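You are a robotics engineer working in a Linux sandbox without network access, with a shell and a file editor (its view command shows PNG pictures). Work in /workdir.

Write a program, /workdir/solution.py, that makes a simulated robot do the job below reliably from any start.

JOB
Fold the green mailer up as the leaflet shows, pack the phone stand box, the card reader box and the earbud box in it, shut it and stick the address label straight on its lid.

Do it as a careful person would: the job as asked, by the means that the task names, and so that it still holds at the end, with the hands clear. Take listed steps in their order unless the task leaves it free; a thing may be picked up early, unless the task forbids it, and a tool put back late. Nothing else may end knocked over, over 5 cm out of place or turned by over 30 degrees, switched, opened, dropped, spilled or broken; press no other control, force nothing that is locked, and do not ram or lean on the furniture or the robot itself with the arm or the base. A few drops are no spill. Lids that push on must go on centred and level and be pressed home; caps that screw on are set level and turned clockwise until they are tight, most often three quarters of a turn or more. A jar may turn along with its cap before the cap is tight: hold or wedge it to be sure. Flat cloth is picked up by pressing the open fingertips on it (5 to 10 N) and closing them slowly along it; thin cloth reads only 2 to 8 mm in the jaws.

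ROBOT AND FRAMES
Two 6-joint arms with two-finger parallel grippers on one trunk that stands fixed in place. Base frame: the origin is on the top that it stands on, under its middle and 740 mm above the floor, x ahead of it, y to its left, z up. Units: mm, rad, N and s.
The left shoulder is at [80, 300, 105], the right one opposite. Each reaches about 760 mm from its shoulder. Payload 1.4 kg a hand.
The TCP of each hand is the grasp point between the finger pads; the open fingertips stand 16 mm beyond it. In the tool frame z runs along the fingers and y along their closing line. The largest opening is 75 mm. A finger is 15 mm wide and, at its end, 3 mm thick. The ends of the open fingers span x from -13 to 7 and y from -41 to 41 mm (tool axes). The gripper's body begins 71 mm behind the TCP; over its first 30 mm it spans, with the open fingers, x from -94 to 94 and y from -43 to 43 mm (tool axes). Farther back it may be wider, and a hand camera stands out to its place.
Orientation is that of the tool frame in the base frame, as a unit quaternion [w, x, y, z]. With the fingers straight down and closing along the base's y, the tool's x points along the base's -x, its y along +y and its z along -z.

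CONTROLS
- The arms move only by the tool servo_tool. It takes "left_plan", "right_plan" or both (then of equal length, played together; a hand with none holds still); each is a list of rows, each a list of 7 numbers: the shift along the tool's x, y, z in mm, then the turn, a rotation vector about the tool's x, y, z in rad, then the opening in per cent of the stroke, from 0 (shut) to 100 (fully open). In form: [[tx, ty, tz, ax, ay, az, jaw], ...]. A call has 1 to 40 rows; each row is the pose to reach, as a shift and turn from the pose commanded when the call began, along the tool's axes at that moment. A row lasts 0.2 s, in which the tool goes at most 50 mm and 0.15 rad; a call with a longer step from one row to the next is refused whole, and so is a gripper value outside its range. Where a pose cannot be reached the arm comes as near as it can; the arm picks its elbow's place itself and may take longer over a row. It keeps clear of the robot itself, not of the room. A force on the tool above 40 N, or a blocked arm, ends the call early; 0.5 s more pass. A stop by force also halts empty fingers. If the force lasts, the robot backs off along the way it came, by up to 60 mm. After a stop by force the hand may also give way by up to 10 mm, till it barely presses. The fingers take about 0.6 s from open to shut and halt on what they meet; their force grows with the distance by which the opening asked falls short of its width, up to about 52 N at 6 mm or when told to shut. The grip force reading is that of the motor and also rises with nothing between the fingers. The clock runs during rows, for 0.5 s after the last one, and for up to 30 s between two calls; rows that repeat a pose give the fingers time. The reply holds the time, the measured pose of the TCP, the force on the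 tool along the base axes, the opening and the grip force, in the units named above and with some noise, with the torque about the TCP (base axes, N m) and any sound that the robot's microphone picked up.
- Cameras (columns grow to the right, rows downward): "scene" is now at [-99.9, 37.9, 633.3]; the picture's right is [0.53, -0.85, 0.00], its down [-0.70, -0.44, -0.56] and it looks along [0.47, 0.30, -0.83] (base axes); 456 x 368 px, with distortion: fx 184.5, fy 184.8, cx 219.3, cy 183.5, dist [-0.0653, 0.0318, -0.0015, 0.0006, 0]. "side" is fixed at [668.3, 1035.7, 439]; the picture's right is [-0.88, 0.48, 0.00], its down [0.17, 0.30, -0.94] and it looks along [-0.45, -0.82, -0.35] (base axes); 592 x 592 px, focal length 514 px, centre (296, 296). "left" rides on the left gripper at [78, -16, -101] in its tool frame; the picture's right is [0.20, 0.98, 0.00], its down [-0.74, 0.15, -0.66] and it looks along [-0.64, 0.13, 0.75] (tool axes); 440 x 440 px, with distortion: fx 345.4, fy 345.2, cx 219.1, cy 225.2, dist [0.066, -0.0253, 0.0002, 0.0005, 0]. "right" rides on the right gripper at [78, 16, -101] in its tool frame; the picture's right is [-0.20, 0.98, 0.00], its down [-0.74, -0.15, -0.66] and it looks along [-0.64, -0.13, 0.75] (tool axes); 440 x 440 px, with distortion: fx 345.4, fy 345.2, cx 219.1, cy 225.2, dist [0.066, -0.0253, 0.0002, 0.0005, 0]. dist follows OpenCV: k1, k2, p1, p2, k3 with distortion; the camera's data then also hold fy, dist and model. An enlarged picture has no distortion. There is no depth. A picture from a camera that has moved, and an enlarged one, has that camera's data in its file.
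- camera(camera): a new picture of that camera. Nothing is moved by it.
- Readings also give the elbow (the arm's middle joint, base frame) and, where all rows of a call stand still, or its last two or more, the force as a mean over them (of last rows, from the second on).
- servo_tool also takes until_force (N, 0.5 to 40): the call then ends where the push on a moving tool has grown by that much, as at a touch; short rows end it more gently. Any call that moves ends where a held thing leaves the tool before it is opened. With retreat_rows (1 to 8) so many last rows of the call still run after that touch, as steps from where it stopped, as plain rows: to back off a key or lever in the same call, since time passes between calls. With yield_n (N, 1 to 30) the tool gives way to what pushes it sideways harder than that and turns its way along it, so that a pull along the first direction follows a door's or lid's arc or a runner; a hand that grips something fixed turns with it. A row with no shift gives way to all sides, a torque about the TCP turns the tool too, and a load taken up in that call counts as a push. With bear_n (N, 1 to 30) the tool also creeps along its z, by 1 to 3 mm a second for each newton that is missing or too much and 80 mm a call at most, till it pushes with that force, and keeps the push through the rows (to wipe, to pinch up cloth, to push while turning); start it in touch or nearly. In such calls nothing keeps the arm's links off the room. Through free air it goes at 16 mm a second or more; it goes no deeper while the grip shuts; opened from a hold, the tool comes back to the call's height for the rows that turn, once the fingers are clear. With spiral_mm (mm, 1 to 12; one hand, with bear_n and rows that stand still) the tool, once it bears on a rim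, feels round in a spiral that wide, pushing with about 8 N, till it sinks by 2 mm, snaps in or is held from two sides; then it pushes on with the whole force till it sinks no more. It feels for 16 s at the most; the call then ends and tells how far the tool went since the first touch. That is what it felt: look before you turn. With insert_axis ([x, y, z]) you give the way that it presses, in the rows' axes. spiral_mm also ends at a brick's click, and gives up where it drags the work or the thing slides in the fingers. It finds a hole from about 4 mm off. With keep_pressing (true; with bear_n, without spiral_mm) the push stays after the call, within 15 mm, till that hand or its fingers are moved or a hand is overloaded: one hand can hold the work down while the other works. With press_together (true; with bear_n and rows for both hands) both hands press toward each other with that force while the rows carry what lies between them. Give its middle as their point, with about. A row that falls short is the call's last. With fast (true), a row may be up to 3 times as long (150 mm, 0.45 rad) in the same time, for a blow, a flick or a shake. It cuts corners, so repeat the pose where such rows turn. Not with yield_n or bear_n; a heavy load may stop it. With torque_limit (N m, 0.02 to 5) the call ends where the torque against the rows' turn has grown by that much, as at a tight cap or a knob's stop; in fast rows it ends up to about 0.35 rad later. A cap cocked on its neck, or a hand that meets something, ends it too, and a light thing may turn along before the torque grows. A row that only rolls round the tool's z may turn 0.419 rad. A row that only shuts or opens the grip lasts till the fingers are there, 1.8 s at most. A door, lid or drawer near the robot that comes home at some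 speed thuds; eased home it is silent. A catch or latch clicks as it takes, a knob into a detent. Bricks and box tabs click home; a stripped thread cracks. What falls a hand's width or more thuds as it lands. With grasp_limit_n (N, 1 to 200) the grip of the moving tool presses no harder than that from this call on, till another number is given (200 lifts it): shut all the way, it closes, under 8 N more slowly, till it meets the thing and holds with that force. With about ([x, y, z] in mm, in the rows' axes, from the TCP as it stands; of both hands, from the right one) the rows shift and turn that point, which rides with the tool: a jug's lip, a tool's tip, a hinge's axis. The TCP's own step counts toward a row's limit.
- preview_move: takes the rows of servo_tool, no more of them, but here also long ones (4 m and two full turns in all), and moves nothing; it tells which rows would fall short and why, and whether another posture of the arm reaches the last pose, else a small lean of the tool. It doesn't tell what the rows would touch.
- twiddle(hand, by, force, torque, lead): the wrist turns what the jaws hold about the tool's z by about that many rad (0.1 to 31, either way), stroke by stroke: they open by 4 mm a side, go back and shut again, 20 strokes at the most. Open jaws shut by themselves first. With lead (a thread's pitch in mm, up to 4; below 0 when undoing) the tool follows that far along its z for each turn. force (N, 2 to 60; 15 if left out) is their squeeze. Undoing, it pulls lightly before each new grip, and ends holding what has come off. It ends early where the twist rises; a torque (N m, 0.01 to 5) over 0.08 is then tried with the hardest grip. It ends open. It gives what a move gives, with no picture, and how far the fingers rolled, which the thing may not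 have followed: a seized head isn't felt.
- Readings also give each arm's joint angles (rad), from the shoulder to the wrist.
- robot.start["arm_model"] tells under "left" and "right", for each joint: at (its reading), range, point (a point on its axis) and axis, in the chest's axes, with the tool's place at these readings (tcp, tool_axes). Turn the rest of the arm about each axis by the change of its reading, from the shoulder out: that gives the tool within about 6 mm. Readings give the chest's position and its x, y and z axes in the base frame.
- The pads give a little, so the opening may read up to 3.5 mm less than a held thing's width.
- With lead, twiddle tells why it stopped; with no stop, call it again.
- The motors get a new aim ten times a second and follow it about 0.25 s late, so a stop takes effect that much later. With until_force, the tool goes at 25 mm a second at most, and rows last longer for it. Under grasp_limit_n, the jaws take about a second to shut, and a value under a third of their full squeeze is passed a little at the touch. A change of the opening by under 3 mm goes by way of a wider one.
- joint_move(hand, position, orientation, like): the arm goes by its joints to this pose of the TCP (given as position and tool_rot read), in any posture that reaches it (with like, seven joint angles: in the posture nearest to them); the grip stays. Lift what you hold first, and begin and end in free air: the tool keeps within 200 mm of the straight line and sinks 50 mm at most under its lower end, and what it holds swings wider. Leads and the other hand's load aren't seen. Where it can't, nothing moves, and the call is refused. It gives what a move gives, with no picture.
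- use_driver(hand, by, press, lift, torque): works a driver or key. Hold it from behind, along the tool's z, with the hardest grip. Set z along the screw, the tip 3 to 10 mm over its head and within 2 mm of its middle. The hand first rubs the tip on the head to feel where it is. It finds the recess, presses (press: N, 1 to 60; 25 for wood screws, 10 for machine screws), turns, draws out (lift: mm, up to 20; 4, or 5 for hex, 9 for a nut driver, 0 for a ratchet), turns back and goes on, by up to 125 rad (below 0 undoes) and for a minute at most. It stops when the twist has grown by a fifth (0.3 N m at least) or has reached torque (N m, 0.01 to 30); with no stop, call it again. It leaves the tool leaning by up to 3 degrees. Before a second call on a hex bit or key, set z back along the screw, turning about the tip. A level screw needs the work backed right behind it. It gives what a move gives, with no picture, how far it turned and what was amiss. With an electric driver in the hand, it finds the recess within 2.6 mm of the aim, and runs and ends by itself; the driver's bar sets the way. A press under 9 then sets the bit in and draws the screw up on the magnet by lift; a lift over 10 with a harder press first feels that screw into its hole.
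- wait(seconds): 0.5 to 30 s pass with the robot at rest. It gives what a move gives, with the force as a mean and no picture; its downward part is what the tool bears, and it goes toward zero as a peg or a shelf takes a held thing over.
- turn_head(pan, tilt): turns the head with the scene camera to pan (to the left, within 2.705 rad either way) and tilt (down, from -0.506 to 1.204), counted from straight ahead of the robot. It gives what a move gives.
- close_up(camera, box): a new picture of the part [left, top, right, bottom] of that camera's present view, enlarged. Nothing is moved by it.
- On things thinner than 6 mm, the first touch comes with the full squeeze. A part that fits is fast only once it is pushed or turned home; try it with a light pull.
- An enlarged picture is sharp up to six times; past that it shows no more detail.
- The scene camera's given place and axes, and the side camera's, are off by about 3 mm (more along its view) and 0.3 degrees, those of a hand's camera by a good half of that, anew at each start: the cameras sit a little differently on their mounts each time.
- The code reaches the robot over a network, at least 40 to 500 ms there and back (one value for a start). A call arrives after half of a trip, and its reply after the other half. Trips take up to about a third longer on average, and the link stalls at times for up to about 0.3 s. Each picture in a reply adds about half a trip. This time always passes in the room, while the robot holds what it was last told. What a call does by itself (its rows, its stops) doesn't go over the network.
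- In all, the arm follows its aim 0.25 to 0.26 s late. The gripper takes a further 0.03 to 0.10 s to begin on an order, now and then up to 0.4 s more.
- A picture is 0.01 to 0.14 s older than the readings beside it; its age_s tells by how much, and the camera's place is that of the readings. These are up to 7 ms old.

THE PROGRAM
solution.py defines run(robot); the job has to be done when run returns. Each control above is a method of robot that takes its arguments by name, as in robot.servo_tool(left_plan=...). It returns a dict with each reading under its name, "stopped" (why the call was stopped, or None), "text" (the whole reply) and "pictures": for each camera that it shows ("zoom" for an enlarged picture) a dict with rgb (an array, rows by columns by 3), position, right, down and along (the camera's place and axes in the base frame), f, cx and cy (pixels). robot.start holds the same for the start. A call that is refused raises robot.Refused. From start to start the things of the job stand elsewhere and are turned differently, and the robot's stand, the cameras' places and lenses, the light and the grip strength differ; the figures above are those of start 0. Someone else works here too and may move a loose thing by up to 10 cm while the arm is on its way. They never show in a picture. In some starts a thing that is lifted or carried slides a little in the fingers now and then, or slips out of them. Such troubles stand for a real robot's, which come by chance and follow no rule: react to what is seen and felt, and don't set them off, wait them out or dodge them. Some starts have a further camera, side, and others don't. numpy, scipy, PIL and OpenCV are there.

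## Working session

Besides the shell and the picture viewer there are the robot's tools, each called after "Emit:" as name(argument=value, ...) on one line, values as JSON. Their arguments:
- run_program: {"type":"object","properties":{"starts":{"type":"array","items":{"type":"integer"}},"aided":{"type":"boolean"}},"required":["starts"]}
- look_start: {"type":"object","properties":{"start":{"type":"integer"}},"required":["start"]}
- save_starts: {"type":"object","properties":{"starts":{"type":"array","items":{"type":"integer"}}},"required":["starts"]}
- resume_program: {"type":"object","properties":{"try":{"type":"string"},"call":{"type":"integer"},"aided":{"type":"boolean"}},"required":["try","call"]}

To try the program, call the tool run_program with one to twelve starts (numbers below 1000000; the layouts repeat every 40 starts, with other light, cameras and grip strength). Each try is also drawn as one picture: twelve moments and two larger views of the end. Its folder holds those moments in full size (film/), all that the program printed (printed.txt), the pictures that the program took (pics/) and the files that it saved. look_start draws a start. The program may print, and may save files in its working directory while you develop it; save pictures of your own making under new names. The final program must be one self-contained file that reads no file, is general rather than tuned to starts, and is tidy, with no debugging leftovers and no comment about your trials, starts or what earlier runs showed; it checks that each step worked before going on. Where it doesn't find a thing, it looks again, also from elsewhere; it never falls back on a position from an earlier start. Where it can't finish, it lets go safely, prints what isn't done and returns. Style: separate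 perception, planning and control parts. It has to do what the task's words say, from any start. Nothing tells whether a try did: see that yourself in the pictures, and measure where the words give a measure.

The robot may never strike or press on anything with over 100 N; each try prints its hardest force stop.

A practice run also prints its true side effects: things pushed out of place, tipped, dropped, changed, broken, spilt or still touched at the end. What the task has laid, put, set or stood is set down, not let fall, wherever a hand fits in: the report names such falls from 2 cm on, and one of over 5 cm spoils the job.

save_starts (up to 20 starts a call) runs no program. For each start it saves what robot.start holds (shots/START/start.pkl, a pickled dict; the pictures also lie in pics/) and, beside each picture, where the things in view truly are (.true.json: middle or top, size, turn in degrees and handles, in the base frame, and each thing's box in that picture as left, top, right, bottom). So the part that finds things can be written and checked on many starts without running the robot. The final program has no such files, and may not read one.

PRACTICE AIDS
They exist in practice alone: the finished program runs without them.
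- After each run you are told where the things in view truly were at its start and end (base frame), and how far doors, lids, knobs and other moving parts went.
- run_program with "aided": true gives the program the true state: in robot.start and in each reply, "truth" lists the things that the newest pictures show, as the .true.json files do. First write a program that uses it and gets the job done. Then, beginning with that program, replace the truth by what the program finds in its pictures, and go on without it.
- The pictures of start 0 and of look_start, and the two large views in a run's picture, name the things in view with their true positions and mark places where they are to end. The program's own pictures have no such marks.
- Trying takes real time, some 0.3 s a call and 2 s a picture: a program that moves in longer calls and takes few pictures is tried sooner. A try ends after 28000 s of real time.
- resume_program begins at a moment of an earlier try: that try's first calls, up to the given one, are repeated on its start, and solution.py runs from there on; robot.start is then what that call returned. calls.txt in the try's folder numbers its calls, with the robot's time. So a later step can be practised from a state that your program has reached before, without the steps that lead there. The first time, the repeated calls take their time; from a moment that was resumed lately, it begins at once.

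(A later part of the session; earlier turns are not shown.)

View /workdir/m.png

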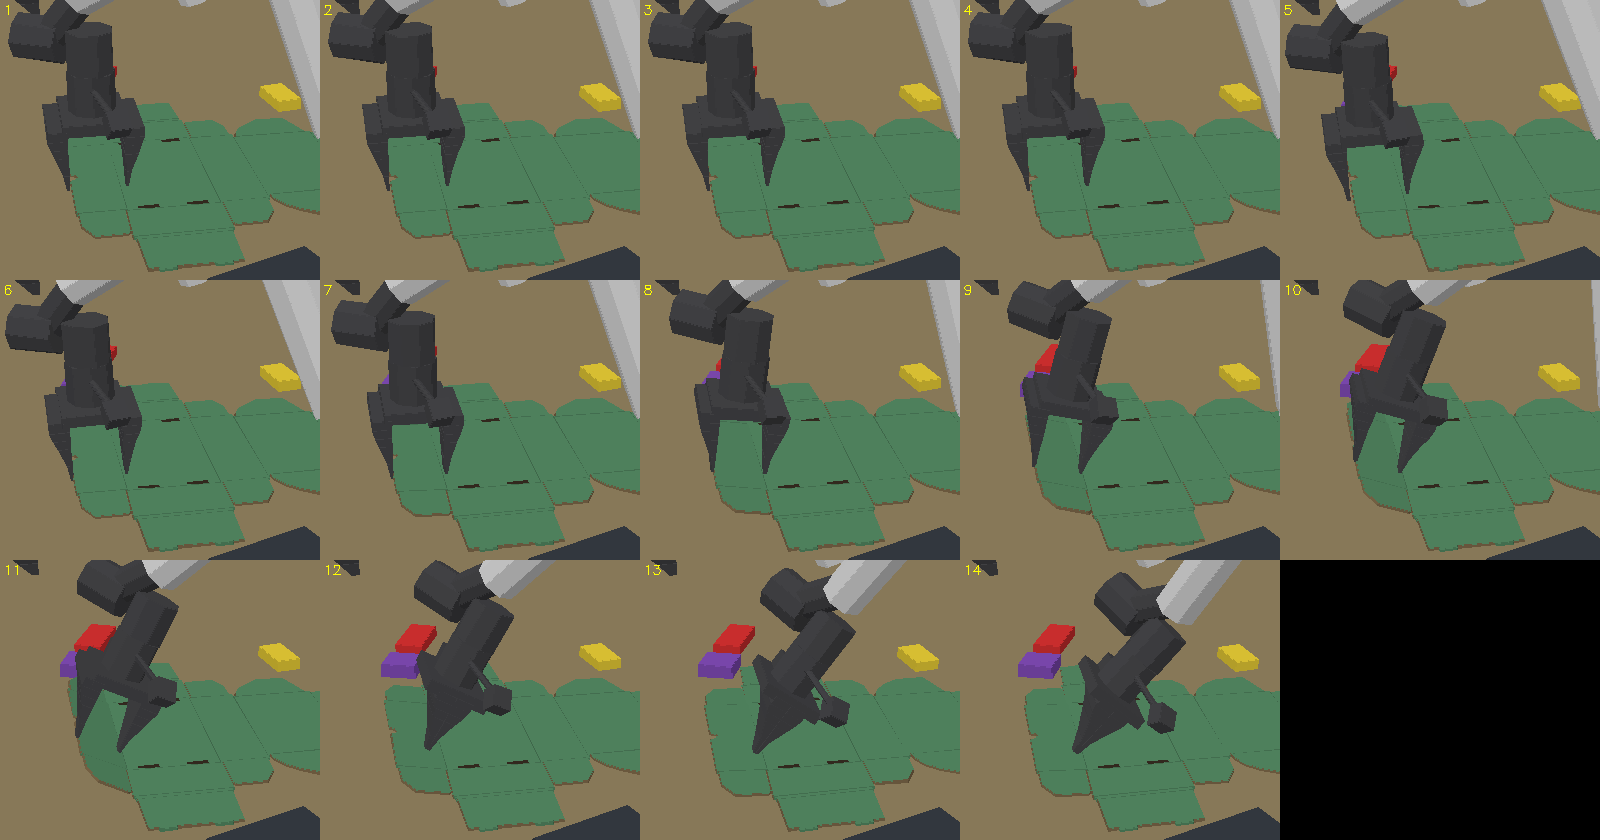

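```bash
cd /workdir/dev; cat p0_geom.py p2_arm.py p3_ctl.py
```

```text
import cv2
import numpy as np
from scipy.spatial.transform import Rotation

HANDS = ("left", "right")
EX, EY, EZ = np.eye(3)


# ----------------------------------------------------------------------------
# Geometry
# ----------------------------------------------------------------------------

def unit(v):
    v = np.asarray(v, float)
    return v / np.linalg.norm(v)


def rot(vector):
    """Rotation matrix of a rotation vector."""
    return cv2.Rodrigues(np.asarray(vector, float))[0]


def rotvec(R):
    return Rotation.from_matrix(R).as_rotvec()


def pose(R=np.eye(3), p=(0, 0, 0)):
    T = np.eye(4)
    T[:3, :3], T[:3, 3] = R, p
    return T


def inv(T):
    return pose(T[:3, :3].T, -T[:3, :3].T @ T[:3, 3])


def apply(T, points):
    return np.asarray(points, float) @ T[:3, :3].T + T[:3, 3]


def shift(v):
    return pose(p=v)


def turn_about(point, vector):
    """The motion that turns by a rotation vector about a point."""
    R = rot(vector)
    return pose(R, np.asarray(point, float) - R @ np.asarray(point, float))


def flat_pose(x, y, yaw, z=0.0):
    return pose(rot(EZ * yaw), (x, y, z))


def yaw_of(T):
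    return float(np.arctan2(T[1, 0], T[0, 0]))


def wrap(angle, period=2 * np.pi):
    return (angle + period / 2) % period - period / 2


def blend(A, B, t):
    return pose(A[:3, :3] @ rot(rotvec(A[:3, :3].T @ B[:3, :3]) * t), A[:3, 3] * (1 - t) + B[:3, 3] * t)


def gap(A, B):
    """Distance and angle between two poses."""
    return np.linalg.norm(A[:3, 3] - B[:3, 3]), np.linalg.norm(rotvec(A[:3, :3].T @ B[:3, :3]))


def axes(z, x=None, y=None):
    """Tool axes with the fingers along z and the tool's x or y as near as can be to the one given."""
    z = unit(z)
    if y is not None:
        x = unit(np.cross(y, z))
    y = unit(np.cross(z, x))
    return np.column_stack([np.cross(y, z), y, z])


def inside(polygon, xy):
    """Which of the points lie in the polygon."""
    a, b = polygon[:, None], np.roll(polygon, -1, 0)[:, None]
    x, y = xy[None, :, 0], xy[None, :, 1]
    spans = (a[..., 1] > y) != (b[..., 1] > y)
    rise = np.where(spans, b[..., 1] - a[..., 1], 1.0)
    return (spans & (x < a[..., 0] + (y - a[..., 1]) * (b[..., 0] - a[..., 0]) / rise)).sum(0) % 2 == 1


# ----------------------------------------------------------------------------
# The mailer's die cut. Its frame: x towards the front wall, z up, origin under
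# the floor's middle. Names end in + or - for the side of y they lie on.
# ----------------------------------------------------------------------------

CARD = 3.0
HALF_X, HALF_Y = 61.5, 103.0


class Panel:
    """A flat piece of the blank; the outline's closing edge is its crease."""

    def __init__(self, parent, pivot, axis, outline, creases=()):
        self.parent, self.axis = parent, np.array(axis, float)
        self.pivot = np.array([*pivot, CARD / 2])
        self.outline = np.array(outline, float)
        self.cuts = [(self.outline[i], self.outline[i + 1]) for i in range(len(outline) - 1) if i not in creases]


def die_cut():
    def both(half):
        return half + [(x, -y) for x, y in half[::-1]]

    def across(half):
        return half + [(-x, y) for x, y in half[::-1]]

    notch = [(126.5, 10), (122, 8.9), (118.5, 6), (116.5, 0), (118.5, -6), (122, -8.9), (126.5, -10)]
    corner = [(-285.5 - 22 * np.sin(a), 66 + 22 * np.cos(a)) for a in np.linspace(0, np.pi / 2, 5)]
    panels = {
        "floor": Panel(None, (0, 0), EZ, both([(-HALF_X, HALF_Y), (HALF_X, HALF_Y)]), creases=(0, 1, 2)),
        "front": Panel("floor", (HALF_X, 0), -EY, [(HALF_X, 100), (126.5, 100)] + notch + [(126.5, -100), (HALF_X, -100)], (0, 9)),
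        "back": Panel("floor", (-HALF_X, 0), EY, both([(-HALF_X, 100), (-128, 100)]), creases=(0, 1, 2)),
        "lid": Panel("back", (-128, 0), EY, both([(-128, 92.5), (-248.5, 92.5)]), creases=(0, 1, 2)),
        "tuck": Panel("lid", (-248.5, 0), EY, both([(-248.5, 88)] + corner)),
    }
    sides = {
        "front ear": ("front", 100, [(64.5, 100), (64.5, 155), (68, 158.5), (108, 158.5), (123, 133), (124, 100)], ()),
        "back ear": ("back", 100, [(-65, 100), (-65, 155), (-68.5, 158.5), (-110, 158.5), (-123.5, 134), (-125, 100)], ()),
        "outer": ("floor", HALF_Y, across([(63, HALF_Y), (63, 168)]), (1,)),
        "top": ("outer", 168, across([(60, 168), (60, 174.5)]), (0, 1, 2)),
        "inner": ("top", 174.5, across([(59.5, 174.5), (56.5, 240), (44, 240), (43, 243), (23, 243), (22, 240)]), (2, 3, 4, 6, 7, 8)),
        "wing": ("lid", 92.5, [(-131.5, 92.5), (-134, 104), (-143, 120), (-159, 136), (-181, 149), (-222.5, 149), (-241, 92.5)], ()),
    }
    for side, tag in ((1, "+"), (-1, "-")):
        for name, (parent, crease, outline, creases) in sides.items():
            parent += tag if parent in sides else ""
            panels[name + tag] = Panel(parent, (0, side * crease), side * EX, [(x, side * y) for x, y in outline], creases)
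    for x in (-32.5, 32.5):
        for y in (-97.5, 97.5):
            slot = np.array([(x - 13, y - 2.25), (x + 13, y - 2.25), (x + 13, y + 2.25), (x - 13, y + 2.25)])
            panels["floor"].cuts += [(slot[i], slot[i - 1]) for i in range(4)]
            SLOTS.append(slot)
    return panels


SLOTS = []
PANELS = die_cut()


def panel_poses(place, angles):
    """Each panel's pose, for the floor's pose and the creases' angles in degrees."""
    poses = {}
    for name, panel in PANELS.items():
        poses[name] = place if panel.parent is None else poses[panel.parent]
        if angles.get(name):
            poses[name] = poses[name] @ turn_about(panel.pivot, panel.axis * np.radians(angles[name]))
    return poses


# ----------------------------------------------------------------------------
# The arms' model. Joint vectors and poses may be stacked along leading axes.
# ----------------------------------------------------------------------------

JOINTS = [0, 1, 3, 4, 5, 6]
TIP = 16.0
FULL = 75.0
# Sections of a finger, from its tip back: z, least x, thickness.
FINGER = np.array([(TIP, -5, 3), (-5, -24, 7), (-30, -46, 16), (-42, -61, 21), (-54, -94, 25), (-66, -94, 25)])


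def finger_points(opening, side):
    """Corner points of one finger in the tool frame, section by section."""
    return np.array([[(x, side * (opening / 2 + t), z) for x in (back, 7) for t in (0, thick)] for z, back, thick in FINGER])


def dot(a, b):
    return (a * b).sum(-1)


class Kinematics:
    """The chain as the readings give it, and the errors by which the true arm departs from it."""

    UPPER, FORE, CRANK, WRIST, HAND, ASIDE = 264.0, 245.0, 60.0, 74.0, 166.2, 44.0
    # Spread of: joint offsets, sag per N m, play with the last turn, play with gravity, camera shift, camera turn.
    SPREAD = np.concatenate([[.025, .03, .03, .05, .03, .03], [1e-5, .002, .002, .012, .015, .01], [.002] * 6,
                             [1e-5, 1e-5, 1e-5, .005, .004, .006], [1.5] * 3, [.003] * 3])

    def __init__(self, model, chest):
        self.rest = np.array(model["at"])[JOINTS]
        self.low, self.high = np.array(model["range"])[JOINTS].T
        self.base = np.array([*(np.array(model["point"][0]) + chest)[:2], model["point"][1][2] + chest[2]])
        self.side = np.sign(self.base[1])
        self.errors = np.zeros(len(self.SPREAD))

    def chain(self, q):
        """The tool's pose, and each joint's place and axis."""
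        q = np.asarray(q, float)
        a, b, c, d, e, f = np.moveaxis(q[..., None], -2, 0)
        out = np.cos(a) * EX - self.side * np.sin(a) * EY
        across = np.cross(EZ, out)

        def along(angle):
            return np.sin(angle) * out + np.cos(angle) * EZ

        under = along(b + c + d + np.pi / 2)
        shoulder = self.base + 20 * out
        elbow = shoulder + self.UPPER * along(b)
        wrist = elbow + self.FORE * along(b + c) - self.CRANK * along(b + c + np.pi / 2)
        centre = wrist + self.WRIST * along(b + c + d)
        z = np.sin(e) * along(b + c + d) - self.side * np.cos(e) * across
        x = np.cos(f) * under - self.side * np.sin(f) * np.cross(z, under)
        T = np.zeros(q.shape[:-1] + (4, 4))
        T[..., :3, :] = np.stack([x, np.cross(z, x), z, centre + self.HAND * z + self.ASIDE * x], -1)
        T[..., 3, 3] = 1
        places = np.stack([self.base + 0 * out, shoulder, elbow, wrist, centre, centre], -2)
        return T, places, np.stack([0 * out - self.side * EZ, across, across, across, -self.side * under, -self.side * z], -2)

    def forward(self, q):
        return self.chain(q)[0]

    def solve(self, T):
        """The true joint angles that give a tool pose, and by how many mm it lies beyond reach."""
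        x, z = T[..., :3, 0], T[..., :3, 2]
        centre = T[..., :3, 3] - self.HAND * z - self.ASIDE * x - self.base
        heading = np.arctan2(centre[..., 1], centre[..., 0])
        out = np.stack([np.cos(heading), np.sin(heading), 0 * heading], -1)
        pitch = np.arctan2(dot(z, out), z[..., 2]) % (2 * np.pi)
        under = np.cos(pitch)[..., None] * out - np.sin(pitch)[..., None] * EZ
        r = dot(centre, out) - 20 - self.WRIST * np.sin(pitch)
        h = centre[..., 2] - self.WRIST * np.cos(pitch)
        fore, span = np.hypot(self.FORE, self.CRANK), np.hypot(r, h)
        bend = np.arccos(np.clip((span ** 2 - self.UPPER ** 2 - fore ** 2) / (2 * self.UPPER * fore), -1, 1))
        b = np.arctan2(r, h) - np.arctan2(fore * np.sin(bend), self.UPPER + fore * np.cos(bend))
        c = bend + np.arctan2(self.CRANK, self.FORE)
        e = np.arccos(np.clip(-self.side * dot(z, np.cross(EZ, out)), -1, 1))
        f = np.arctan2(-self.side * dot(x, np.cross(z, under)), dot(x, under))
        return np.stack([-self.side * heading, b, c, pitch - b - c, e, f], -1), span - self.UPPER - fore

    def gravity(self, q):
        """Rough torque of the arm's weight on each joint, N m."""
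        T, places, turns = self.chain(q)
        masses = np.array([0, 1.2, 1.0, 0.45, 0.35, 0.7])
        centres = places.copy()
        centres[..., 1:3, :] = (places[..., 1:3, :] + places[..., 2:4, :]) / 2
        centres[..., 3, :] = places[..., 4, :]
        centres[..., 5, :] = T[..., :3, :] @ np.array([-38, 0, -90, 1])
        beyond = np.cumsum(masses[::-1])[::-1, None]
        lever = np.cumsum((centres * masses[:, None])[..., ::-1, :], -2)[..., ::-1, :] - beyond * places
        return 9.81e-3 * (turns[..., 1] * lever[..., 0] - turns[..., 0] * lever[..., 1])

    def departure(self, q, heading=0.0, errors=None, load=None):
        """True joint angles less the read ones; heading tells which way each joint last turned."""
        e = self.errors if errors is None else errors
        load = self.gravity(q) if load is None else load
        return e[:6] + e[6:12] * load + e[12:18] * heading + e[18:24] * np.tanh(load / 0.03)

    def true_pose(self, q, heading=0.0):
        return self.forward(q + self.departure(q, heading))

    def inverse(self, T):
        """The joint readings that put the true tool at T, or as near as the joints' ranges allow."""
        true = self.solve(T)[0]
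        return np.clip(true - self.departure(true - self.errors[:6]), self.low, self.high)

    def slack(self, T):
        """How far a pose lies within the joints' ranges and the arm's reach, rad."""
        true, beyond = self.solve(T)
        q = true - self.errors[:6]
        return np.minimum(np.minimum(q - self.low, self.high - q).min(-1), -(beyond + 8) / 100)


# ----------------------------------------------------------------------------
# Control
# ----------------------------------------------------------------------------

LAG = np.array([0.7, 3.0, 1.5, 10, 9.5, 8]) * 1e-3  # by how much friction keeps each turning joint behind its aim


class Trouble(Exception):
    """A step did not work."""


def read_pose(reply, hand):
    w, x, y, z = reply[hand + "_tool_rot"]
    return pose(Rotation.from_quat([x, y, z, w]).as_matrix(), reply[hand + "_position"])


def placed(R, point, spot=(0, 0, TIP)):
    """The tool pose with axes R that puts a spot of the tool (its tip unless told) at a point."""
    return pose(R, np.asarray(point, float) - R @ np.asarray(spot, float))


class Arm:
    """What is known of one arm: its readings, and the aim that it was last given."""

    def __init__(self, hand, start):
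        self.hand = hand
        self.kin = Kinematics(start["arm_model"][hand], np.array(start["chest position"]))
        self.heading = np.zeros(6)
        self.q = self.kin.rest.copy()
        self.read(start)
        self.aim_here()
        self.jaw = min(self.opening, FULL)
        self.mount = inv(self.read_pose) @ View(start["pictures"][hand]).pose

    def read(self, reply):
        q = np.array(reply[self.hand + "_joint angles"])[JOINTS]
        self.heading = np.clip(self.heading + (q - self.q) / 0.004, -1, 1)
        self.q, self.read_pose = q, read_pose(reply, self.hand)
        self.opening = reply[self.hand + "_gripper_width"]
        self.grip = reply[self.hand + "_finger_force"]
        self.force = np.array(reply[self.hand + "_force"])

    def aim_here(self):
        self.q_aim, self.sent = self.q.copy(), self.read_pose
        self.trim, self.drive = np.zeros(6), np.zeros(6)

    @property
    def pose(self):
        """Where the tool truly is."""
        return self.kin.true_pose(self.q, self.heading)

    @property
    def aim(self):
        return self.kin.true_pose(self.q_aim)

    @property
    def tip(self):
        return apply(self.pose, (0, 0, TIP))


class Arms:
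    """Moves both arms along paths of true tool poses."""

    def __init__(self, robot):
        self.robot = robot
        self.arm = {hand: Arm(hand, robot.start) for hand in HANDS}
        self.reply = robot.start

    def __getitem__(self, hand):
        return self.arm[hand]

    def take(self, reply):
        self.reply = reply
        if "left_position" in reply:
            for arm in self.arm.values():
                arm.read(reply)
        return reply

    def move(self, paths, step=30.0, turn=0.12, hold=0, **options):
        """Runs paths {hand: [pose | opening | (pose, opening), ...]} side by side, in straight pieces.

        Returns None, or why the move ended early."""
        stations = {}
        for hand, path in paths.items():
            arm = self.arm[hand]
            arm.trim *= 0.5
            stations[hand] = [(arm.aim, arm.jaw)]
            for item in path if isinstance(path, list) else [path]:
                T, jaw = stations[hand][-1]
                stations[hand].append(item if isinstance(item, tuple) else (T, item) if np.isscalar(item) else (item, jaw))
        legs = max(len(s) for s in stations.values())
        rows = {hand: [] for hand in paths}
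        for i in range(1, legs):
            ends = {hand: (s[min(i, len(s)) - 1], s[min(i, len(s) - 1)]) for hand, s in stations.items()}
            gaps = [gap(a[0], b[0]) for a, b in ends.values()]
            count = max(1, *(int(np.ceil(max(d / step, a / turn) - 1e-3)) for d, a in gaps))
            for hand, (a, b) in ends.items():
                arm = self.arm[hand]
                for t in np.arange(1, count + 1) / count:
                    q = arm.kin.inverse(blend(a[0], b[0], t))
                    rows[hand].append((q, a[1] + (b[1] - a[1]) * t))
        return self.play({hand: r + r[-1:] * hold for hand, r in rows.items()}, **options)

    def play(self, rows, **options):
        """Runs rows {hand: [(joint readings, opening), ...]} of equal length."""
        rows = self.within_limits(rows)
        for first in range(0, len(next(iter(rows.values()))), 40):
            plans, last = {}, {}
            for hand, all_rows in rows.items():
                arm, plans[hand + "_plan"] = self.arm[hand], []
                for q, jaw in all_rows[first:first + 40]:
                    arm.drive = np.clip(arm.drive + (q - arm.q_aim) / 0.003, -1, 1)
                    arm.q_aim, arm.jaw = q, jaw
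                    T = arm.kin.forward(np.clip(q + arm.trim + LAG * arm.drive, arm.kin.low, arm.kin.high))
                    D = inv(arm.sent) @ T
                    plans[hand + "_plan"].append([*map(float, D[:3, 3]), *map(float, rotvec(D[:3, :3])),
                                                  float(np.clip(100 * jaw / FULL, 0, 100))])
                    last[hand] = T
            reply = self.take(self.robot.servo_tool(**plans, **options))
            short = [line for line in reply["text"].splitlines() if "out of reach" in line or "short by" in line]
            for hand in rows:
                arm = self.arm[hand]
                arm.sent = last[hand]
                if reply["stopped"] or any(line.startswith(hand) for line in short):
                    arm.aim_here()
            if reply["stopped"] or short:
                return reply["stopped"] or short[0]
        return None

    def within_limits(self, rows):
        """The same rows, with more put in wherever a step would be too long."""
        def fill(a, b):
            gaps = [gap(self.arm[hand].kin.forward(a[hand][0]), self.arm[hand].kin.forward(b[hand][0])) for hand in rows]
            share = max(*(max(d / 38, angle / 0.105) for d, angle in gaps), *(np.abs(a[h][0] - b[h][0]).max() / 0.2 for h in rows))
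            if share <= 1:
                return [b]
            count = int(np.ceil(share))
            parts = [{h: tuple(u + (v - u) * i / count for u, v in zip(a[h], b[h])) for h in rows} for i in range(count + 1)]
            return [row for pair in zip(parts, parts[1:]) for row in fill(*pair)]

        done = [{hand: (self.arm[hand].q_aim, self.arm[hand].jaw) for hand in rows}]
        for row in zip(*rows.values()):
            done += fill(done[-1], dict(zip(rows, row)))
        return {hand: [row[hand] for row in done[1:]] for hand in rows}

    def glide(self, goals, jaws=None):
        """Moves in free air with the joints turning evenly, to readings {hand: q}."""
        rows = {hand: [(q, (jaws or {}).get(hand, self.arm[hand].jaw))] for hand, q in goals.items()}
        return self.play(rows)

    def settle(self, hands, tries=3, tolerance=0.8):
        """Trims the aims in free air until the tools stand where they are wanted."""
        for _ in range(tries):
            off = [hand for hand in hands if np.linalg.norm(self.arm[hand].tip - apply(self.arm[hand].aim, (0, 0, TIP))) > tolerance]
            if not off:
                break
            for hand in off:
                arm = self.arm[hand]
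                arm.trim = np.clip(arm.trim + 0.7 * (arm.q_aim - arm.q), -0.03, 0.03)
            self.play({hand: [(self.arm[hand].q_aim, self.arm[hand].jaw)] * 2 for hand in off})
```

```bash
cd /workdir/dev; cat twin.py tw.py x.py e.py b.sh m.sh
```

```text
"""Local MuJoCo stand-in for the robot (dev only)."""
import mujoco, os, sys
for _f in ('p0_geom','p1_see','p2_arm','dbg'): exec(open(f'/workdir/dev/{_f}.py').read())
from scipy.spatial import ConvexHull
PAR=dict(mu_f=1.0,mu_c=0.45,mu_t=0.4,k=1.6,y0=9,hard=0.33,creep=0.006,noslip=0,dt=0.002,kp=[300,450,450,35,30,20],lag=[.7,3,1.5,10,9.5,8])
TN={'front':'front wall','back':'back wall','lid':'lid','tuck':'tuck flap'}
for t,s in (('+','right'),('-','left')):
    for a,b in (('front ear','front ear'),('back ear','back ear'),('outer','outer wall'),('top','wall top'),('inner','inner wall'),('wing','lid wing')): TN[a+t]=s+' '+b
ITEMS={'phone stand box':((100,45,17),(200,45,45),.12),'card reader box':((70,40,17),(215,190,50),.06),'earbud box':((55,55,20),(120,70,170),.06)}
def things(s):
    T={}
    for f in glob.glob(f'/workdir/shots/{s%40}/pics/*.true.json'):
        for t in json.load(open(f))['things']: T[t['name'].replace('green mailer ','')]=t
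    return T
def mailer(T):
    m=T['green mailer']; y=np.radians(m['yaw']); c=np.array(m['centre'][:2]); best=None
    for k in range(4):
        M=flat_pose(*c,y+k*np.pi/2); e=0
        for n,p in PANELS.items():
            if n in TN and TN[n] in T: e+=np.linalg.norm(apply(M,[*p.outline.mean(0),0])[:2]-T[TN[n]]['centre'][:2])
        if 'inside' in T: e+=np.linalg.norm(apply(M,[-4,0,0])[:2]-T['inside']['top'][:2])
        if best is None or e<best[0]: best=e,M
    return best[1]
def S(v): return ' '.join('%.6g'%x for x in np.ravel(v))
def Q(R): x,y,z,w=Rotation.from_matrix(R).as_quat(); return [w,x,y,z]
class Refused(Exception): pass
class Twin:
    Refused=Refused
    def __init__(s,start,errors=True,angles=None,place=None,aided=True,items=True,**par):
        s.P=P={**PAR,**par}; s.aided=aided; s.rng=rng=np.random.default_rng(start); s.number=start
        s.st=st=pickle.load(open(f'/workdir/shots/{start%40}/start.pkl','rb')); T=things(start)
        s.kin={h:Kinematics(st['arm_model'][h],np.array(st['chest position'])) for h in HANDS}
        for h in HANDS:
            if errors: s.kin[h].errors=rng.normal(0,1,30)*Kinematics.SPREAD*0.7; s.kin[h].errors[12:24]=0
        s.mount={h:inv(s._rp(st,h))@View(st['pictures'][h]).pose for h in HANDS}
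        meshes=[]; s.colour={}
        def mesh(pts): meshes.append(f'<mesh name="m{len(meshes)}" vertex="{S(np.array(pts)/1000)}"/>'); return f'type="mesh" mesh="m{len(meshes)-1}"'
        def cap(a,b,r,t='capsule'): return f'type="{t}" fromto="{S(np.r_[a,b]/1000)}" size="{r/1000}"'
        body=''; act=''; eq=''
        for hi,h in enumerate(HANDS):
            K=s.kin[h]; F,pl,tu=K.chain(np.zeros(6)); tp=lambda p:apply(F,p); ct=f'contype="{2<<hi}" conaffinity="{1|8|(4>>hi)}"'; g=lambda n,x,c='.25 .25 .26':f'<geom name="{h} {n}" {x} {ct} mass="0" rgba="{c} 1" friction="{P["mu_f"]}" priority="1"/>'
            G=['',g('upper',cap(pl[1]+EZ*50,pl[2],33),'.8 .8 .8'),g('fore',cap(pl[2]-EX*60+EZ*30,pl[3],30),'.8 .8 .8')+g('elbow',cap(pl[2]-EY*15,pl[2]+EY*15,40)),
               g('wrist',cap(pl[3],pl[4]-EX*60,22))+g('motor',cap(pl[4]-EX*38,pl[4]-EX*100,31,'cylinder')),g('j6',cap(tp((-44,0,-185)),tp((-44,0,-130)),31,'cylinder')),
               g('body',cap(tp((-44,0,-130)),tp((-44,0,-75)),31,'cylinder'))+g('rail',mesh([tp((x,y,z)) for x in(-96,7) for y in(-43,43) for z in(-75,-60)]))+g('lump',mesh([tp((x,y,z)) for x in(-97,-70) for y in(-20,20) for z in(-98,-73)]))
               +g('camera',mesh(apply(F@s.mount[h],[(x,y,z) for x in(-13,13) for y in(-13,13) for z in(-22,-2)])))+g('rod',cap(tp((-20,0,-110)),apply(F@s.mount[h],(0,0,-14)),4))]
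            com=[pl[0],(pl[1]+pl[2])/2,(pl[2]+pl[3])/2,pl[4],pl[4],tp((-38,0,-90))]; b=''
            for j in range(6):
                kp=P['kp'][j]; b+=f'<body name="{h}{j}" gravcomp="1"><inertial pos="{S(com[j]/1000)}" mass="{[.3,1.2,1,.45,.35,.6][j]}" diaginertia=".001 .001 .001"/><joint name="{h}{j}" pos="{S(pl[j]/1000)}" axis="{S(tu[j])}" armature="{.03 if j<3 else .004}" damping="{kp*.05}" frictionloss="{kp*P["lag"][j]/1000}" solreffriction="0.005 1" solimpfriction=".99 .99 .001"/>'+G[j]
                act+=f'<position name="{h}{j}" joint="{h}{j}" kp="{kp}"/>'
            for sd in(1,-1):
                fp=finger_points(0,sd); b+=f'<body name="{h}f{sd}" gravcomp="1"><inertial pos="{S(tp((0,0,-30))/1000)}" mass=".05" diaginertia="1e-4 1e-4 1e-4"/><joint name="{h}f{sd}" type="slide" axis="{S(F[:3,1]*sd)}" range="0 .0375" armature=".3" damping="60" solreflimit=".004 1" solimplimit=".99 .999 .001"/>'
                b+=''.join(g(f'finger{sd}_{i}',mesh(tp(fp[i:i+2].reshape(-1,3)))) for i in range(len(fp)-1))+'</body>'
            b+=f'<site name="{h}" pos="{S(F[:3,3]/1000)}" quat="{S(Q(F[:3,:3]))}"/>'+'</body>'*6; body+=b
            eq+=f'<joint joint1="{h}f1" joint2="{h}f-1" solref=".004 1" solimp=".99 .999 .001"/>'
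            act+=f'<position name="{h}g" joint="{h}f1" kp="35000" forcerange="-104 104"/>'
        M=mailer(T) if place is None else place
        def panel(n):
            p=PANELS[n]; o=p.outline.copy()
            if p.parent:
                nrm=np.cross(p.axis,EZ)[:2]; d=(o-p.pivot[:2])@nrm; o=o+np.outer(np.where(np.abs(d)<.1,1.5,0),nrm)
            if n.startswith('inner'): o=o[np.abs(o[:,1])<241]; o[:,1]=np.clip(o[:,1],-239.4,239.4)
            if n=='floor': o=o*[60/61.5,101.5/103]
            if n.startswith('outer'): o[:,1]=np.clip(o[:,1],-167,167)
            area=abs(cv2.contourArea(p.outline.astype(np.float32)))
            x=f'<body name="{n}"'+(f' pos="{S(M[:3,3]/1000)}" quat="{S(Q(M[:3,:3]))}"><freejoint name="floor"/>' if not p.parent else f'><joint name="{n}" pos="{S(p.pivot/1000)}" axis="{S(p.axis)}" armature="2e-5" damping=".002" range="-1.2 {1.65 if n[:-1] in("top","inner") else 3.1}"/>')
            x+=f'<geom name="{n}" {mesh([(*v,z) for v in o for z in(0,3)])} mass="{area*5e-7}" contype="1" conaffinity="9" friction="{P["mu_c"]}" rgba=".3 .5 .36 1"/>'
            if n=='floor': x+=''.join(f'<site name="slot{t}" pos="0 {sd*.0965} .0015"/>' for t,sd in(('+',1),('-',-1)))
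            return x+''.join(panel(c) for c in PANELS if PANELS[c].parent==n)+'</body>'
        body+=panel('floor')
        for t,sd in(('+',1),('-',-1)): eq+=f'<joint name="latch{t}" joint1="inner{t}" joint2="top{t}" polycoef="3.1416 -1 0 0 0" active="false" solref=".004 1" solimp=".99 .999 .001"/>'
        s.loose=[]
        for n,(sz,col,m) in {**ITEMS,'label feeder':((120,118,75),(50,55,62),1.0)}.items():
            if n not in T or (not items and n in ITEMS): continue
            t=T[n]; s.loose.append(n); body+=f'<body name="{n}" pos="{t["centre"][0]/1000} {t["centre"][1]/1000} {sz[2]/2000}" quat="{S(Q(rot(EZ*np.radians(t["yaw"]))))}"><freejoint name="{n}"/><geom name="{n}" type="box" size="{S(np.array(sz)/2000)}" mass="{m}" contype="1" conaffinity="9" friction=".5" rgba="{S(np.array(col)/255)} 1"/></body>'
        xml=f'''<mujoco><compiler angle="radian" autolimits="true"/><option timestep="{P['dt']}" integrator="implicitfast" cone="elliptic" impratio="10" noslip_iterations="{P['noslip']}"/>
<default><geom solref=".004 1" solimp=".98 .998 .001"/></default><asset>{''.join(meshes)}</asset><worldbody><geom name="table" type="plane" size="2 2 1" contype="8" conaffinity="7" friction="{P['mu_t']}" rgba=".5 .45 .33 1"/>{body}</worldbody><equality>{eq}</equality><actuator>{act}</actuator></mujoco>'''
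        s.m=m=mujoco.MjModel.from_xml_string(xml); s.d=d=mujoco.MjData(m)
        s.qi={h:[m.joint(f'{h}{j}').qposadr[0] for j in range(6)] for h in HANDS}; s.ai={h:[m.actuator(f'{h}{j}').id for j in range(6)] for h in HANDS}
        s.cn=[n for n in PANELS if n!='floor']; s.ci=np.array([m.joint(n).qposadr[0] for n in s.cn]); s.cj=np.array([m.joint(n).id for n in s.cn])
        s.clen=np.array([np.linalg.norm(PANELS[n].outline[0]-PANELS[n].outline[-1]) for n in s.cn])/1000
        m.jnt_stiffness[s.cj]=P['k']*s.clen*2; s.plastic=np.zeros(len(s.cn))
        for n,a in (angles or {}).items(): i=s.cn.index(n); d.qpos[s.ci[i]]=s.plastic[i]=np.radians(a)
        s.cmd={}; s.goal={}; s.jaw={h:75. for h in HANDS}; s.jnow=dict(s.jaw); s.limit={h:200 for h in HANDS}; s.head=list(st['head pan, tilt'])
        for h in HANDS:
            K=s.kin[h]; q=K.rest; d.qpos[s.qi[h]]=d.ctrl[s.ai[h]]=q+K.departure(q); s.cmd[h]=K.forward(q)
            for sd in(1,-1): d.joint(f'{h}f{sd}').qpos=.0375
        s.scene_err=pose(rot(rng.normal(0,.004,3)),rng.normal(0,2.5,3)) if errors else np.eye(4)
        s.faces=None; s.film=[]; s.hits={}; s.calls=0; s.peak=0; s.sound=[]; s.filming=None; s.run(0.2)
        s.start={**s.reply(),'arm_model':st['arm_model'],'pictures':{c:s.picture(c) for c in('scene','left','right')}}; s.start['pictures']['side']=st['pictures']['side']
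    def _rp(s,r,h): w,x,y,z=r[h+'_tool_rot']; return pose(Rotation.from_quat([x,y,z,w]).as_matrix(),r[h+'_position'])
    def qread(s,h): K=s.kin[h]; q=s.d.qpos[s.qi[h]]; return q-K.departure(q-K.errors[:6])
    def tool(s,h): return pose(s.d.site(h).xmat.reshape(3,3),s.d.site(h).xpos*1000)
    def body(s,n): return pose(s.d.body(n).xmat.reshape(3,3),s.d.body(n).xpos*1000)
    def angles(s): return dict(zip(s.cn,np.degrees(s.d.qpos[s.ci])))
    def contacts(s):
        f=np.zeros(6)
        for i,c in enumerate(s.d.contact):
            mujoco.mj_contactForce(s.m,s.d,i,f)
            if f[0]>.05: yield s.m.geom(c.geom1).name,s.m.geom(c.geom2).name,c.frame.reshape(3,3).T@f[:3],c.pos*1000
    def force(s,h): return sum([f*(b.startswith(h)-a.startswith(h)) for a,b,f,_ in s.contacts()],np.zeros(3))
    def touching(s):
        o={}
        for a,b,f,_ in s.contacts():
            k=(a.split('_')[0],b.split('_')[0])
            if k[0]!='table' or k[1].startswith(HANDS): o[k]=o.get(k,0)+f
        return ', '.join('%s|%s %.1f'%(*k,np.linalg.norm(f)) for k,f in o.items() if np.linalg.norm(f)>.2)
    def run(s,t,to=None):
        m,d,P=s.m,s.d,s.P; n=max(1,round(t/.02)); frm={h:d.ctrl[s.ai[h]].copy() for h in HANDS}
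        for i in range(n):
            for h in HANDS:
                if to and h in to: d.ctrl[s.ai[h]]=frm[h]+(to[h]-frm[h])*(i+1)/n
                w=2000*d.joint(h+'f1').qpos[0]; s.jnow[h]=np.clip(s.jnow[h]+np.clip((s.jaw[h] or -6)-s.jnow[h],-2.5,2.5),w-7,w+7); a=m.actuator(h+'g'); d.ctrl[a.id]=s.jnow[h]/2000; a.forcerange[0]=-2*min(52,s.limit[h])
            a=d.qpos[s.ci]; e=a-s.plastic; y=np.radians(P['y0']); b=P['hard']/(1-P['hard'])*s.plastic
            ex=e-b; s.plastic+=np.sign(ex)*np.maximum(np.abs(ex)-y,0)*(1-P['hard'])+e*P['creep']*.02*(np.abs(e)>y); m.qpos_spring[s.ci]=s.plastic
            for t_ in'+-':
                k=m.equality('latch'+t_).id
                if not d.eq_active[k]:
                    p=apply(inv(s.body('floor'))@s.body('inner'+t_),(0,240*(1 if t_=='+' else -1),1.5))
                    if abs(p[1])>95 and p[2]<4 and d.joint('top'+t_).qpos[0]>1: d.eq_active[k]=1; s.sound.append('click')
            mujoco.mj_step(m,d,round(.02/P['dt']))
        for a,b,f,_ in s.contacts():
            k=(a.split('_')[0],b.split('_')[0])
            if (a.startswith(HANDS) and 'finger' not in a) or (b.startswith(HANDS) and 'finger' not in b) or (a.startswith(HANDS) and b.startswith(HANDS) and a[0]!=b[0]): s.hits[k]=max(s.hits.get(k,0),round(float(np.linalg.norm(f)),1))
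    def servo_tool(s,left_plan=None,right_plan=None,until_force=None,grasp_limit_n=None,fast=False):
        plans={h:np.array(p,float) for h,p in zip(HANDS,(left_plan,right_plan)) if p is not None}; s.calls+=1; s.run(.1); T0={h:s.cmd[h] for h in plans}; n=len(next(iter(plans.values())))
        Ts={h:[T0[h]]+[T0[h]@pose(rot(r[3:6]),r[:3]) for r in p] for h,p in plans.items()}; k=3 if fast else 1
        for h,p in plans.items():
            if len(p)!=n or not 1<=n<=40 or p[:,6].min()<0 or p[:,6].max()>100 or any(gap(a,b)[0]>50*k or gap(a,b)[1]>.15*k for a,b in zip(Ts[h],Ts[h][1:])): raise Refused('bad rows')
            if grasp_limit_n: s.limit[h]=grasp_limit_n
        stopped=None; f0={h:s.force(h) for h in plans}; text=''
        for i in range(n):
            to={}
            for h,p in plans.items():
                K=s.kin[h]; q=np.clip(K.solve(Ts[h][i+1])[0],K.low,K.high); to[h]=q+K.departure(q); s.cmd[h]=Ts[h][i+1]; s.jaw[h]=p[i,6]*.75
                if gap(K.forward(q),s.cmd[h])[0]>5: s.cmd[h]=K.forward(q); text=f'{h} hand out of reach'
            s.run(.2 if not until_force else max(.2,max(gap(Ts[h][i],Ts[h][i+1])[0] for h in plans)/25),to)
            for h in plans:
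                f=s.force(h); s.peak=max(s.peak,np.linalg.norm(f))
                if np.linalg.norm(f)>40 or (until_force and np.linalg.norm(f-f0[h])>until_force): stopped=f'stopped in row {i+1} ({h} hand): force {np.linalg.norm(f):.0f} N'
            if stopped:
                for h in plans: s.d.ctrl[s.ai[h]]=s.d.qpos[s.qi[h]]; s.cmd[h]=s.kin[h].forward(s.qread(h))
                break
        s.run(.5); return s.reply(stopped,text)
    def wait(s,seconds): s.run(min(seconds,5)); return s.reply()
    def turn_head(s,pan,tilt): s.head=[pan,tilt]; return s.reply()
    def camera(s,camera): s.run(.1); return {**s.reply(),'pictures':{camera:s.picture(camera)}}
    def close_up(s,camera,box): s.run(.1); return {**s.reply(),'pictures':{'zoom':s.picture(camera,box)}}
    def truth(s):
        M=s.body('floor'); o=[dict(name='green mailer',centre=list(apply(M,(0,0,1.5))),yaw=np.degrees(yaw_of(M))+90,tilt=np.degrees(np.arccos(min(1,M[2,2]))))]
        o+=[dict(name='green mailer '+TN[n],now=a,pivot=list(apply(s.body(n),PANELS[n].pivot))) for n,a in s.angles().items()]
        return o+[dict(name=n,centre=list(s.body(n)[:3,3]),yaw=np.degrees(yaw_of(s.body(n)))) for n in s.loose]
    def reply(s,stopped=None,text=''):
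        r={'stopped':stopped,'text':text+''.join('\nheard: '+x for x in s.sound),'time_s':s.d.time,'chest position':s.st['chest position'],'head pan, tilt':s.head,'pictures':{}}; s.sound=[]
        for h in HANDS:
            q=s.qread(h); T=s.kin[h].forward(q); r.update({h+'_position':list(T[:3,3]),h+'_tool_rot':Q(T[:3,:3]),h+'_force':list(s.force(h)+s.rng.normal(0,2,3)),h+'_gripper_width':2000*s.d.joint(h+'f1').qpos[0],h+'_finger_force':max(0,-s.d.actuator(h+'g').force[0]/2),h+'_joint angles':list(np.insert(q,2,0))})
        if s.aided: r['truth']=s.truth()
        if s.filming: s.shot(*s.filming)
        return r
    # ---- drawing
    def _faces(s):
        s.faces=[]; m=s.m
        for g in range(1,m.ngeom):
            t,z=m.geom_type[g],m.geom_size[g]*1000; n=m.geom(g).name
            if n in PANELS: continue
            if t==7: i=m.geom_dataid[g]; V=m.mesh_vert[m.mesh_vertadr[i]:m.mesh_vertadr[i]+m.mesh_vertnum[i]]*1000.
            elif t==6: V=np.array([(a,b,c) for a in(-1,1) for b in(-1,1) for c in(-1,1)])*z
            else: V=np.array([(z[0]*np.cos(a),z[0]*np.sin(a),c*(z[1]+(z[0]*.6 if t==3 else 0))) for a in np.arange(8)*np.pi/4 for c in(-1,1)])
            H=ConvexHull(V); F=[]
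            for e in np.unique(np.round(H.equations,3),axis=0):
                W=V[np.abs(V@e[:3]+e[3])<.2]
                if len(W)<3: continue
                c=W.mean(0); u=unit(W[0]-c); F.append((W[np.argsort(np.arctan2((W-c)@np.cross(e[:3],u),(W-c)@u))],e[:3],m.geom_rgba[g,:3]*255))
            s.faces.append((g,n,F))
        for n,p in PANELS.items():
            o=p.outline; col=np.array([78,128,92.]); F=[(np.c_[o,np.full(len(o),z)],EZ*(1 if z else -1),col) for z in(0,3)]; sg=np.sign(cv2.contourArea(o.astype(np.float32),True))
            for a,b in zip(o,np.roll(o,-1,0)): F.append((np.array([(*a,0),(*b,0),(*b,3),(*a,3)]),unit([(b-a)[1]*sg,(a-b)[0]*sg,0]),np.array([120,100,70.]) if any((a==c[0]).all() and (b==c[1]).all() for c in p.cuts) else col))
            if n=='floor': F+=[(np.c_[sl,np.full(4,3.05)],EZ,np.array([50,40,30.])) for sl in SLOTS]
            s.faces.append((None,n,F))
    def render(s,C,f,c,size):
        if s.faces is None: s._faces()
        W,H=size; im=np.empty((H,W,3),np.uint8); im[:]=(135,120,88); iz=np.zeros((H,W),np.float32); B=inv(C)
        for g,n,F in s.faces:
            T=B@(s.body(n) if g is None else pose(s.d.geom_xmat[g].reshape(3,3),s.d.geom_xpos[g]*1000))
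            for V,nr,col in F:
                N=T[:3,:3]@nr; P=apply(T,V); dd=N@P[0]
                if dd>-1e-3 or P[:,2].max()<8: continue
                if P[:,2].min()<8:
                    o=[]
                    for a,b in zip(P,np.roll(P,-1,0)):
                        if a[2]>=8: o.append(a)
                        if (a[2]>=8)!=(b[2]>=8): o.append(a+(b-a)*(8-a[2])/(b[2]-a[2]))
                    P=np.array(o)
                uv=P[:,:2]/P[:,2:]*f+c; lo=np.maximum(np.floor(uv.min(0)),0).astype(int); hi=np.minimum(np.ceil(uv.max(0))+1,size).astype(int)
                if (hi<=lo).any(): continue
                k=np.zeros((hi-lo)[::-1],np.uint8); cv2.fillPoly(k,[np.clip((uv-lo)*16,-3e5,3e5).astype(np.int32)],1,shift=4)
                z=((N[0]*(np.arange(lo[0],hi[0])-c[0])/f)[None]+(N[1]*(np.arange(lo[1],hi[1])-c[1])/f+N[2])[:,None])/dd; z=np.minimum(z,1/P[:,2].min())
                sl=np.s_[lo[1]:hi[1],lo[0]:hi[0]]; k=(k>0)&(z>iz[sl]); iz[sl][k]=z[k]; im[sl][k]=np.clip(col*(.72+.33*((C[:3,:3]@N)@[.3,.4,.86])),0,255)
        return im
    def picture(s,cam,box=None):
        p=s.st['pictures'][cam]
        if cam=='scene':
            pan,tilt=s.head; C=pose(rot(EZ*pan)@rot(EY*tilt)@np.array([[0,0,1],[-1,0,0],[0,-1,0.]]),np.array([-160,0,633.3-(tilt-.977)*64])+rot(EZ*pan)@EX*(71+(.977-tilt)*67)); true=C@s.scene_err
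        elif cam=='side': true=C=View(p).pose
        else: e=s.kin[cam].errors; C=s.kin[cam].forward(s.qread(cam))@s.mount[cam]; true=s.tool(cam)@s.mount[cam]@pose(rot(e[27:]),e[24:27])
        f,c,size=p['f'],np.array([p['cx'],p['cy']]),np.array(p['rgb'].shape[1::-1])
        if box is not None: box=np.array(box,float); k=512/(box[2:]-box[:2]).max(); f,c,size=f*k,(c-box[:2])*k,np.round((box[2:]-box[:2])*k).astype(int)
        im=cv2.resize(s.render(true,2*f,2*c-.5,size*2),None,fx=.5,fy=.5,interpolation=cv2.INTER_AREA)
        return dict(rgb=im,position=C[:3,3],right=C[:3,0],down=C[:3,1],along=C[:3,2],f=f,cx=c[0],cy=c[1])
    def shot(s,az=30,el=35,half=200,at=(0,0,50),tag=''):
        M=s.body('floor'); M=flat_pose(*M[:2,3],yaw_of(M)); az,el=np.radians([az,el]); z=-M[:3,:3]@[np.cos(az)*np.cos(el),np.sin(az)*np.cos(el),np.sin(el)]
        im=s.render(pose(axes(z,y=-EZ),apply(M,at)-z*1200),160*1200/half,np.array([160.,140]),np.array([320,280]))[:,:,::-1].copy(); cv2.putText(im,f'{s.calls} {tag}',(3,14),0,.45,(0,255,255),1); s.film.append(im)
    def save(s,cols=5,most=20): montage([s.film[i] for i in np.unique(np.linspace(0,len(s.film)-1,most).round().astype(int))],cols)
# python3 dev/tw.py START [k=v ...] : runs solution.py on the twin
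import sys; sys.path.insert(0,'/workdir/dev')
from twin import *
kw={a.split('=')[0]:eval(a.split('=',1)[1]) for a in sys.argv[2:]}; filming=kw.pop('film',None)
t0=time.time(); r=Twin(int(sys.argv[1]),**kw); r.filming=filming; os.makedirs('/tmp/tw',exist_ok=True); os.chdir('/tmp/tw')
g={'__name__':'solution'}; exec(compile(open('/workdir/solution.py').read(),'solution.py','exec'),g); g['CAL23']={h:list(r.kin[h].errors) for h in HANDS}; g['TW']=r
try: g['run'](r)
finally:
    print('sim %.0fs real %.0fs calls %d peak %.0fN hits %s'%(r.d.time,time.time()-t0,r.calls,r.peak,r.hits))
    if r.film: r.save()

# ---- dev experiment helper (aided)
class X(Arms):
    def __init__(s,robot,cal=None,start=None):
        if 'left' not in (robot.start.get('pictures') or {}):
            st=pickle.load(open('/workdir/shots/%d/start.pkl'%start,'rb')); r0=robot.start; robot.start=st
            Arms.__init__(s,robot); robot.start=r0; s.tr={}; s.last=[]
            s.take(robot.wait(seconds=0.5)); s.side=View(st['pictures']['side'])
            for a in s.arm.values(): a.aim_here(); a.jaw=min(75,a.opening)
        else:
            s.tr={}; Arms.__init__(s,robot); s.take(robot.start); s.side=View(robot.start['pictures']['side'])
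        s.n=0
        if cal:
            for h in HANDS: s[h].kin.errors=np.array(cal[h])
    def take(s,r):
        Arms.take(s,r); s.truth=r.get('truth') or []
        for t in s.truth: s.tr[t['name'].replace('green mailer ','')]=t
        s.last=[t['name'].replace('green mailer ','') for t in s.truth]
        return r
    def M(s): return true_place(s.truth)
    def go(s,left=None,right=None,v=30,w=0.12,**kw):
        why=s.move({h:p for h,p in (('left',left),('right',right)) if p is not None},step=v,turn=w,**kw)
        if why: print('STOP',why[:150])
        return why
    def snap(s,P,half=100,cam='side',tag='',save=True):
        c=s.side if cam=='side' else View(s.rb_cam(cam)); uv=c.project(np.array(P,float)); k=c.f[0]*half/apply(inv(c.pose),P)[2]
        r=s.take(s.robot.close_up(camera=cam,box=[int(uv[0]-k),int(uv[1]-k),int(uv[0]+k),int(uv[1]+k)]))
        if save: s.save(r['pictures']['zoom'],tag)
        return r['pictures']['zoom']
    def rb_cam(s,cam): return s.take(s.robot.camera(camera=cam))['pictures'][cam]
    def cam(s,cam,tag=''):
        p=s.rb_cam(cam); s.save(p,tag); return p
    def save(s,p,tag):
        s.n+=1; cv2.imwrite('s%02d_%s.png'%(s.n,tag),(255*(p['rgb'][:,:,::-1]/255.)**0.7).astype(np.uint8))
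    def ang(s):
        return ' '.join('%s=%.0f'%(''.join(w[0] for w in k.split()) if ' ' in k else k,t['now']) for k,t in s.tr.items() if 'now' in t and abs(t['now'])>0.6 and k in s.last)
    def st(s,tag,h=None,loc=(0,0,TIP)):
        m=s.tr['green mailer']; o=str(tag)
        if h: o+=' %s F%s w%.1f g%.0f'%(np.round(apply(inv(s.M())@s[h].pose,loc),1),np.round(s[h].force),s[h].opening,s[h].grip)
        print(o,'M%s y%d t%d'%([int(x) for x in m['centre']],m['yaw'],m['tilt']),s.ang())
def run(robot):
    c=X(robot,CAL23,23); M=c.M(); Xa,Ya,Za=M[:3,:3].T; L=c['left']
    p=lambda *a: apply(M,a)
    def tool(roll,w,x,z): return placed(rot(-Ya*np.radians(roll))@axes(-Za,y=Xa),p(x,50,z),(0,-w/2,16))
    x=56;w=75
    c.go(left=[(tool(0,w,x,85),w),tool(0,w,x,15)],hold=1); c.settle(['left'])
    c.go(left=tool(-2,w,x,-3),v=6,hold=1)
    c.go(left=0,hold=5,grasp_limit_n=15); c.st('sq','left',(0,-L.opening/2,16))
    for a in [0,7,14,19,24,29,34,40]:
        c.go(left=tool(a,L.opening,x+1,-3),w=0.05); c.st(a,'left',(0,L.opening/2,16)); print(TW.touching())
cd /workdir; (cat dev/p0_geom.py dev/p1_see.py dev/p2_arm.py dev/p3_ctl.py dev/dbg.py dev/x.py; echo "CAL23=$(cat dev/cal23.json)"; cat dev/e.py) > solution.py; python3 -m py_compile solution.py
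# m.sh cols size glob  (newest run)
R=$(ls -d /workdir/runs/* | tail -1); python3 /workdir/dev/mont.py $1 $2 $R/${3:-s[0-9]*.png}
```

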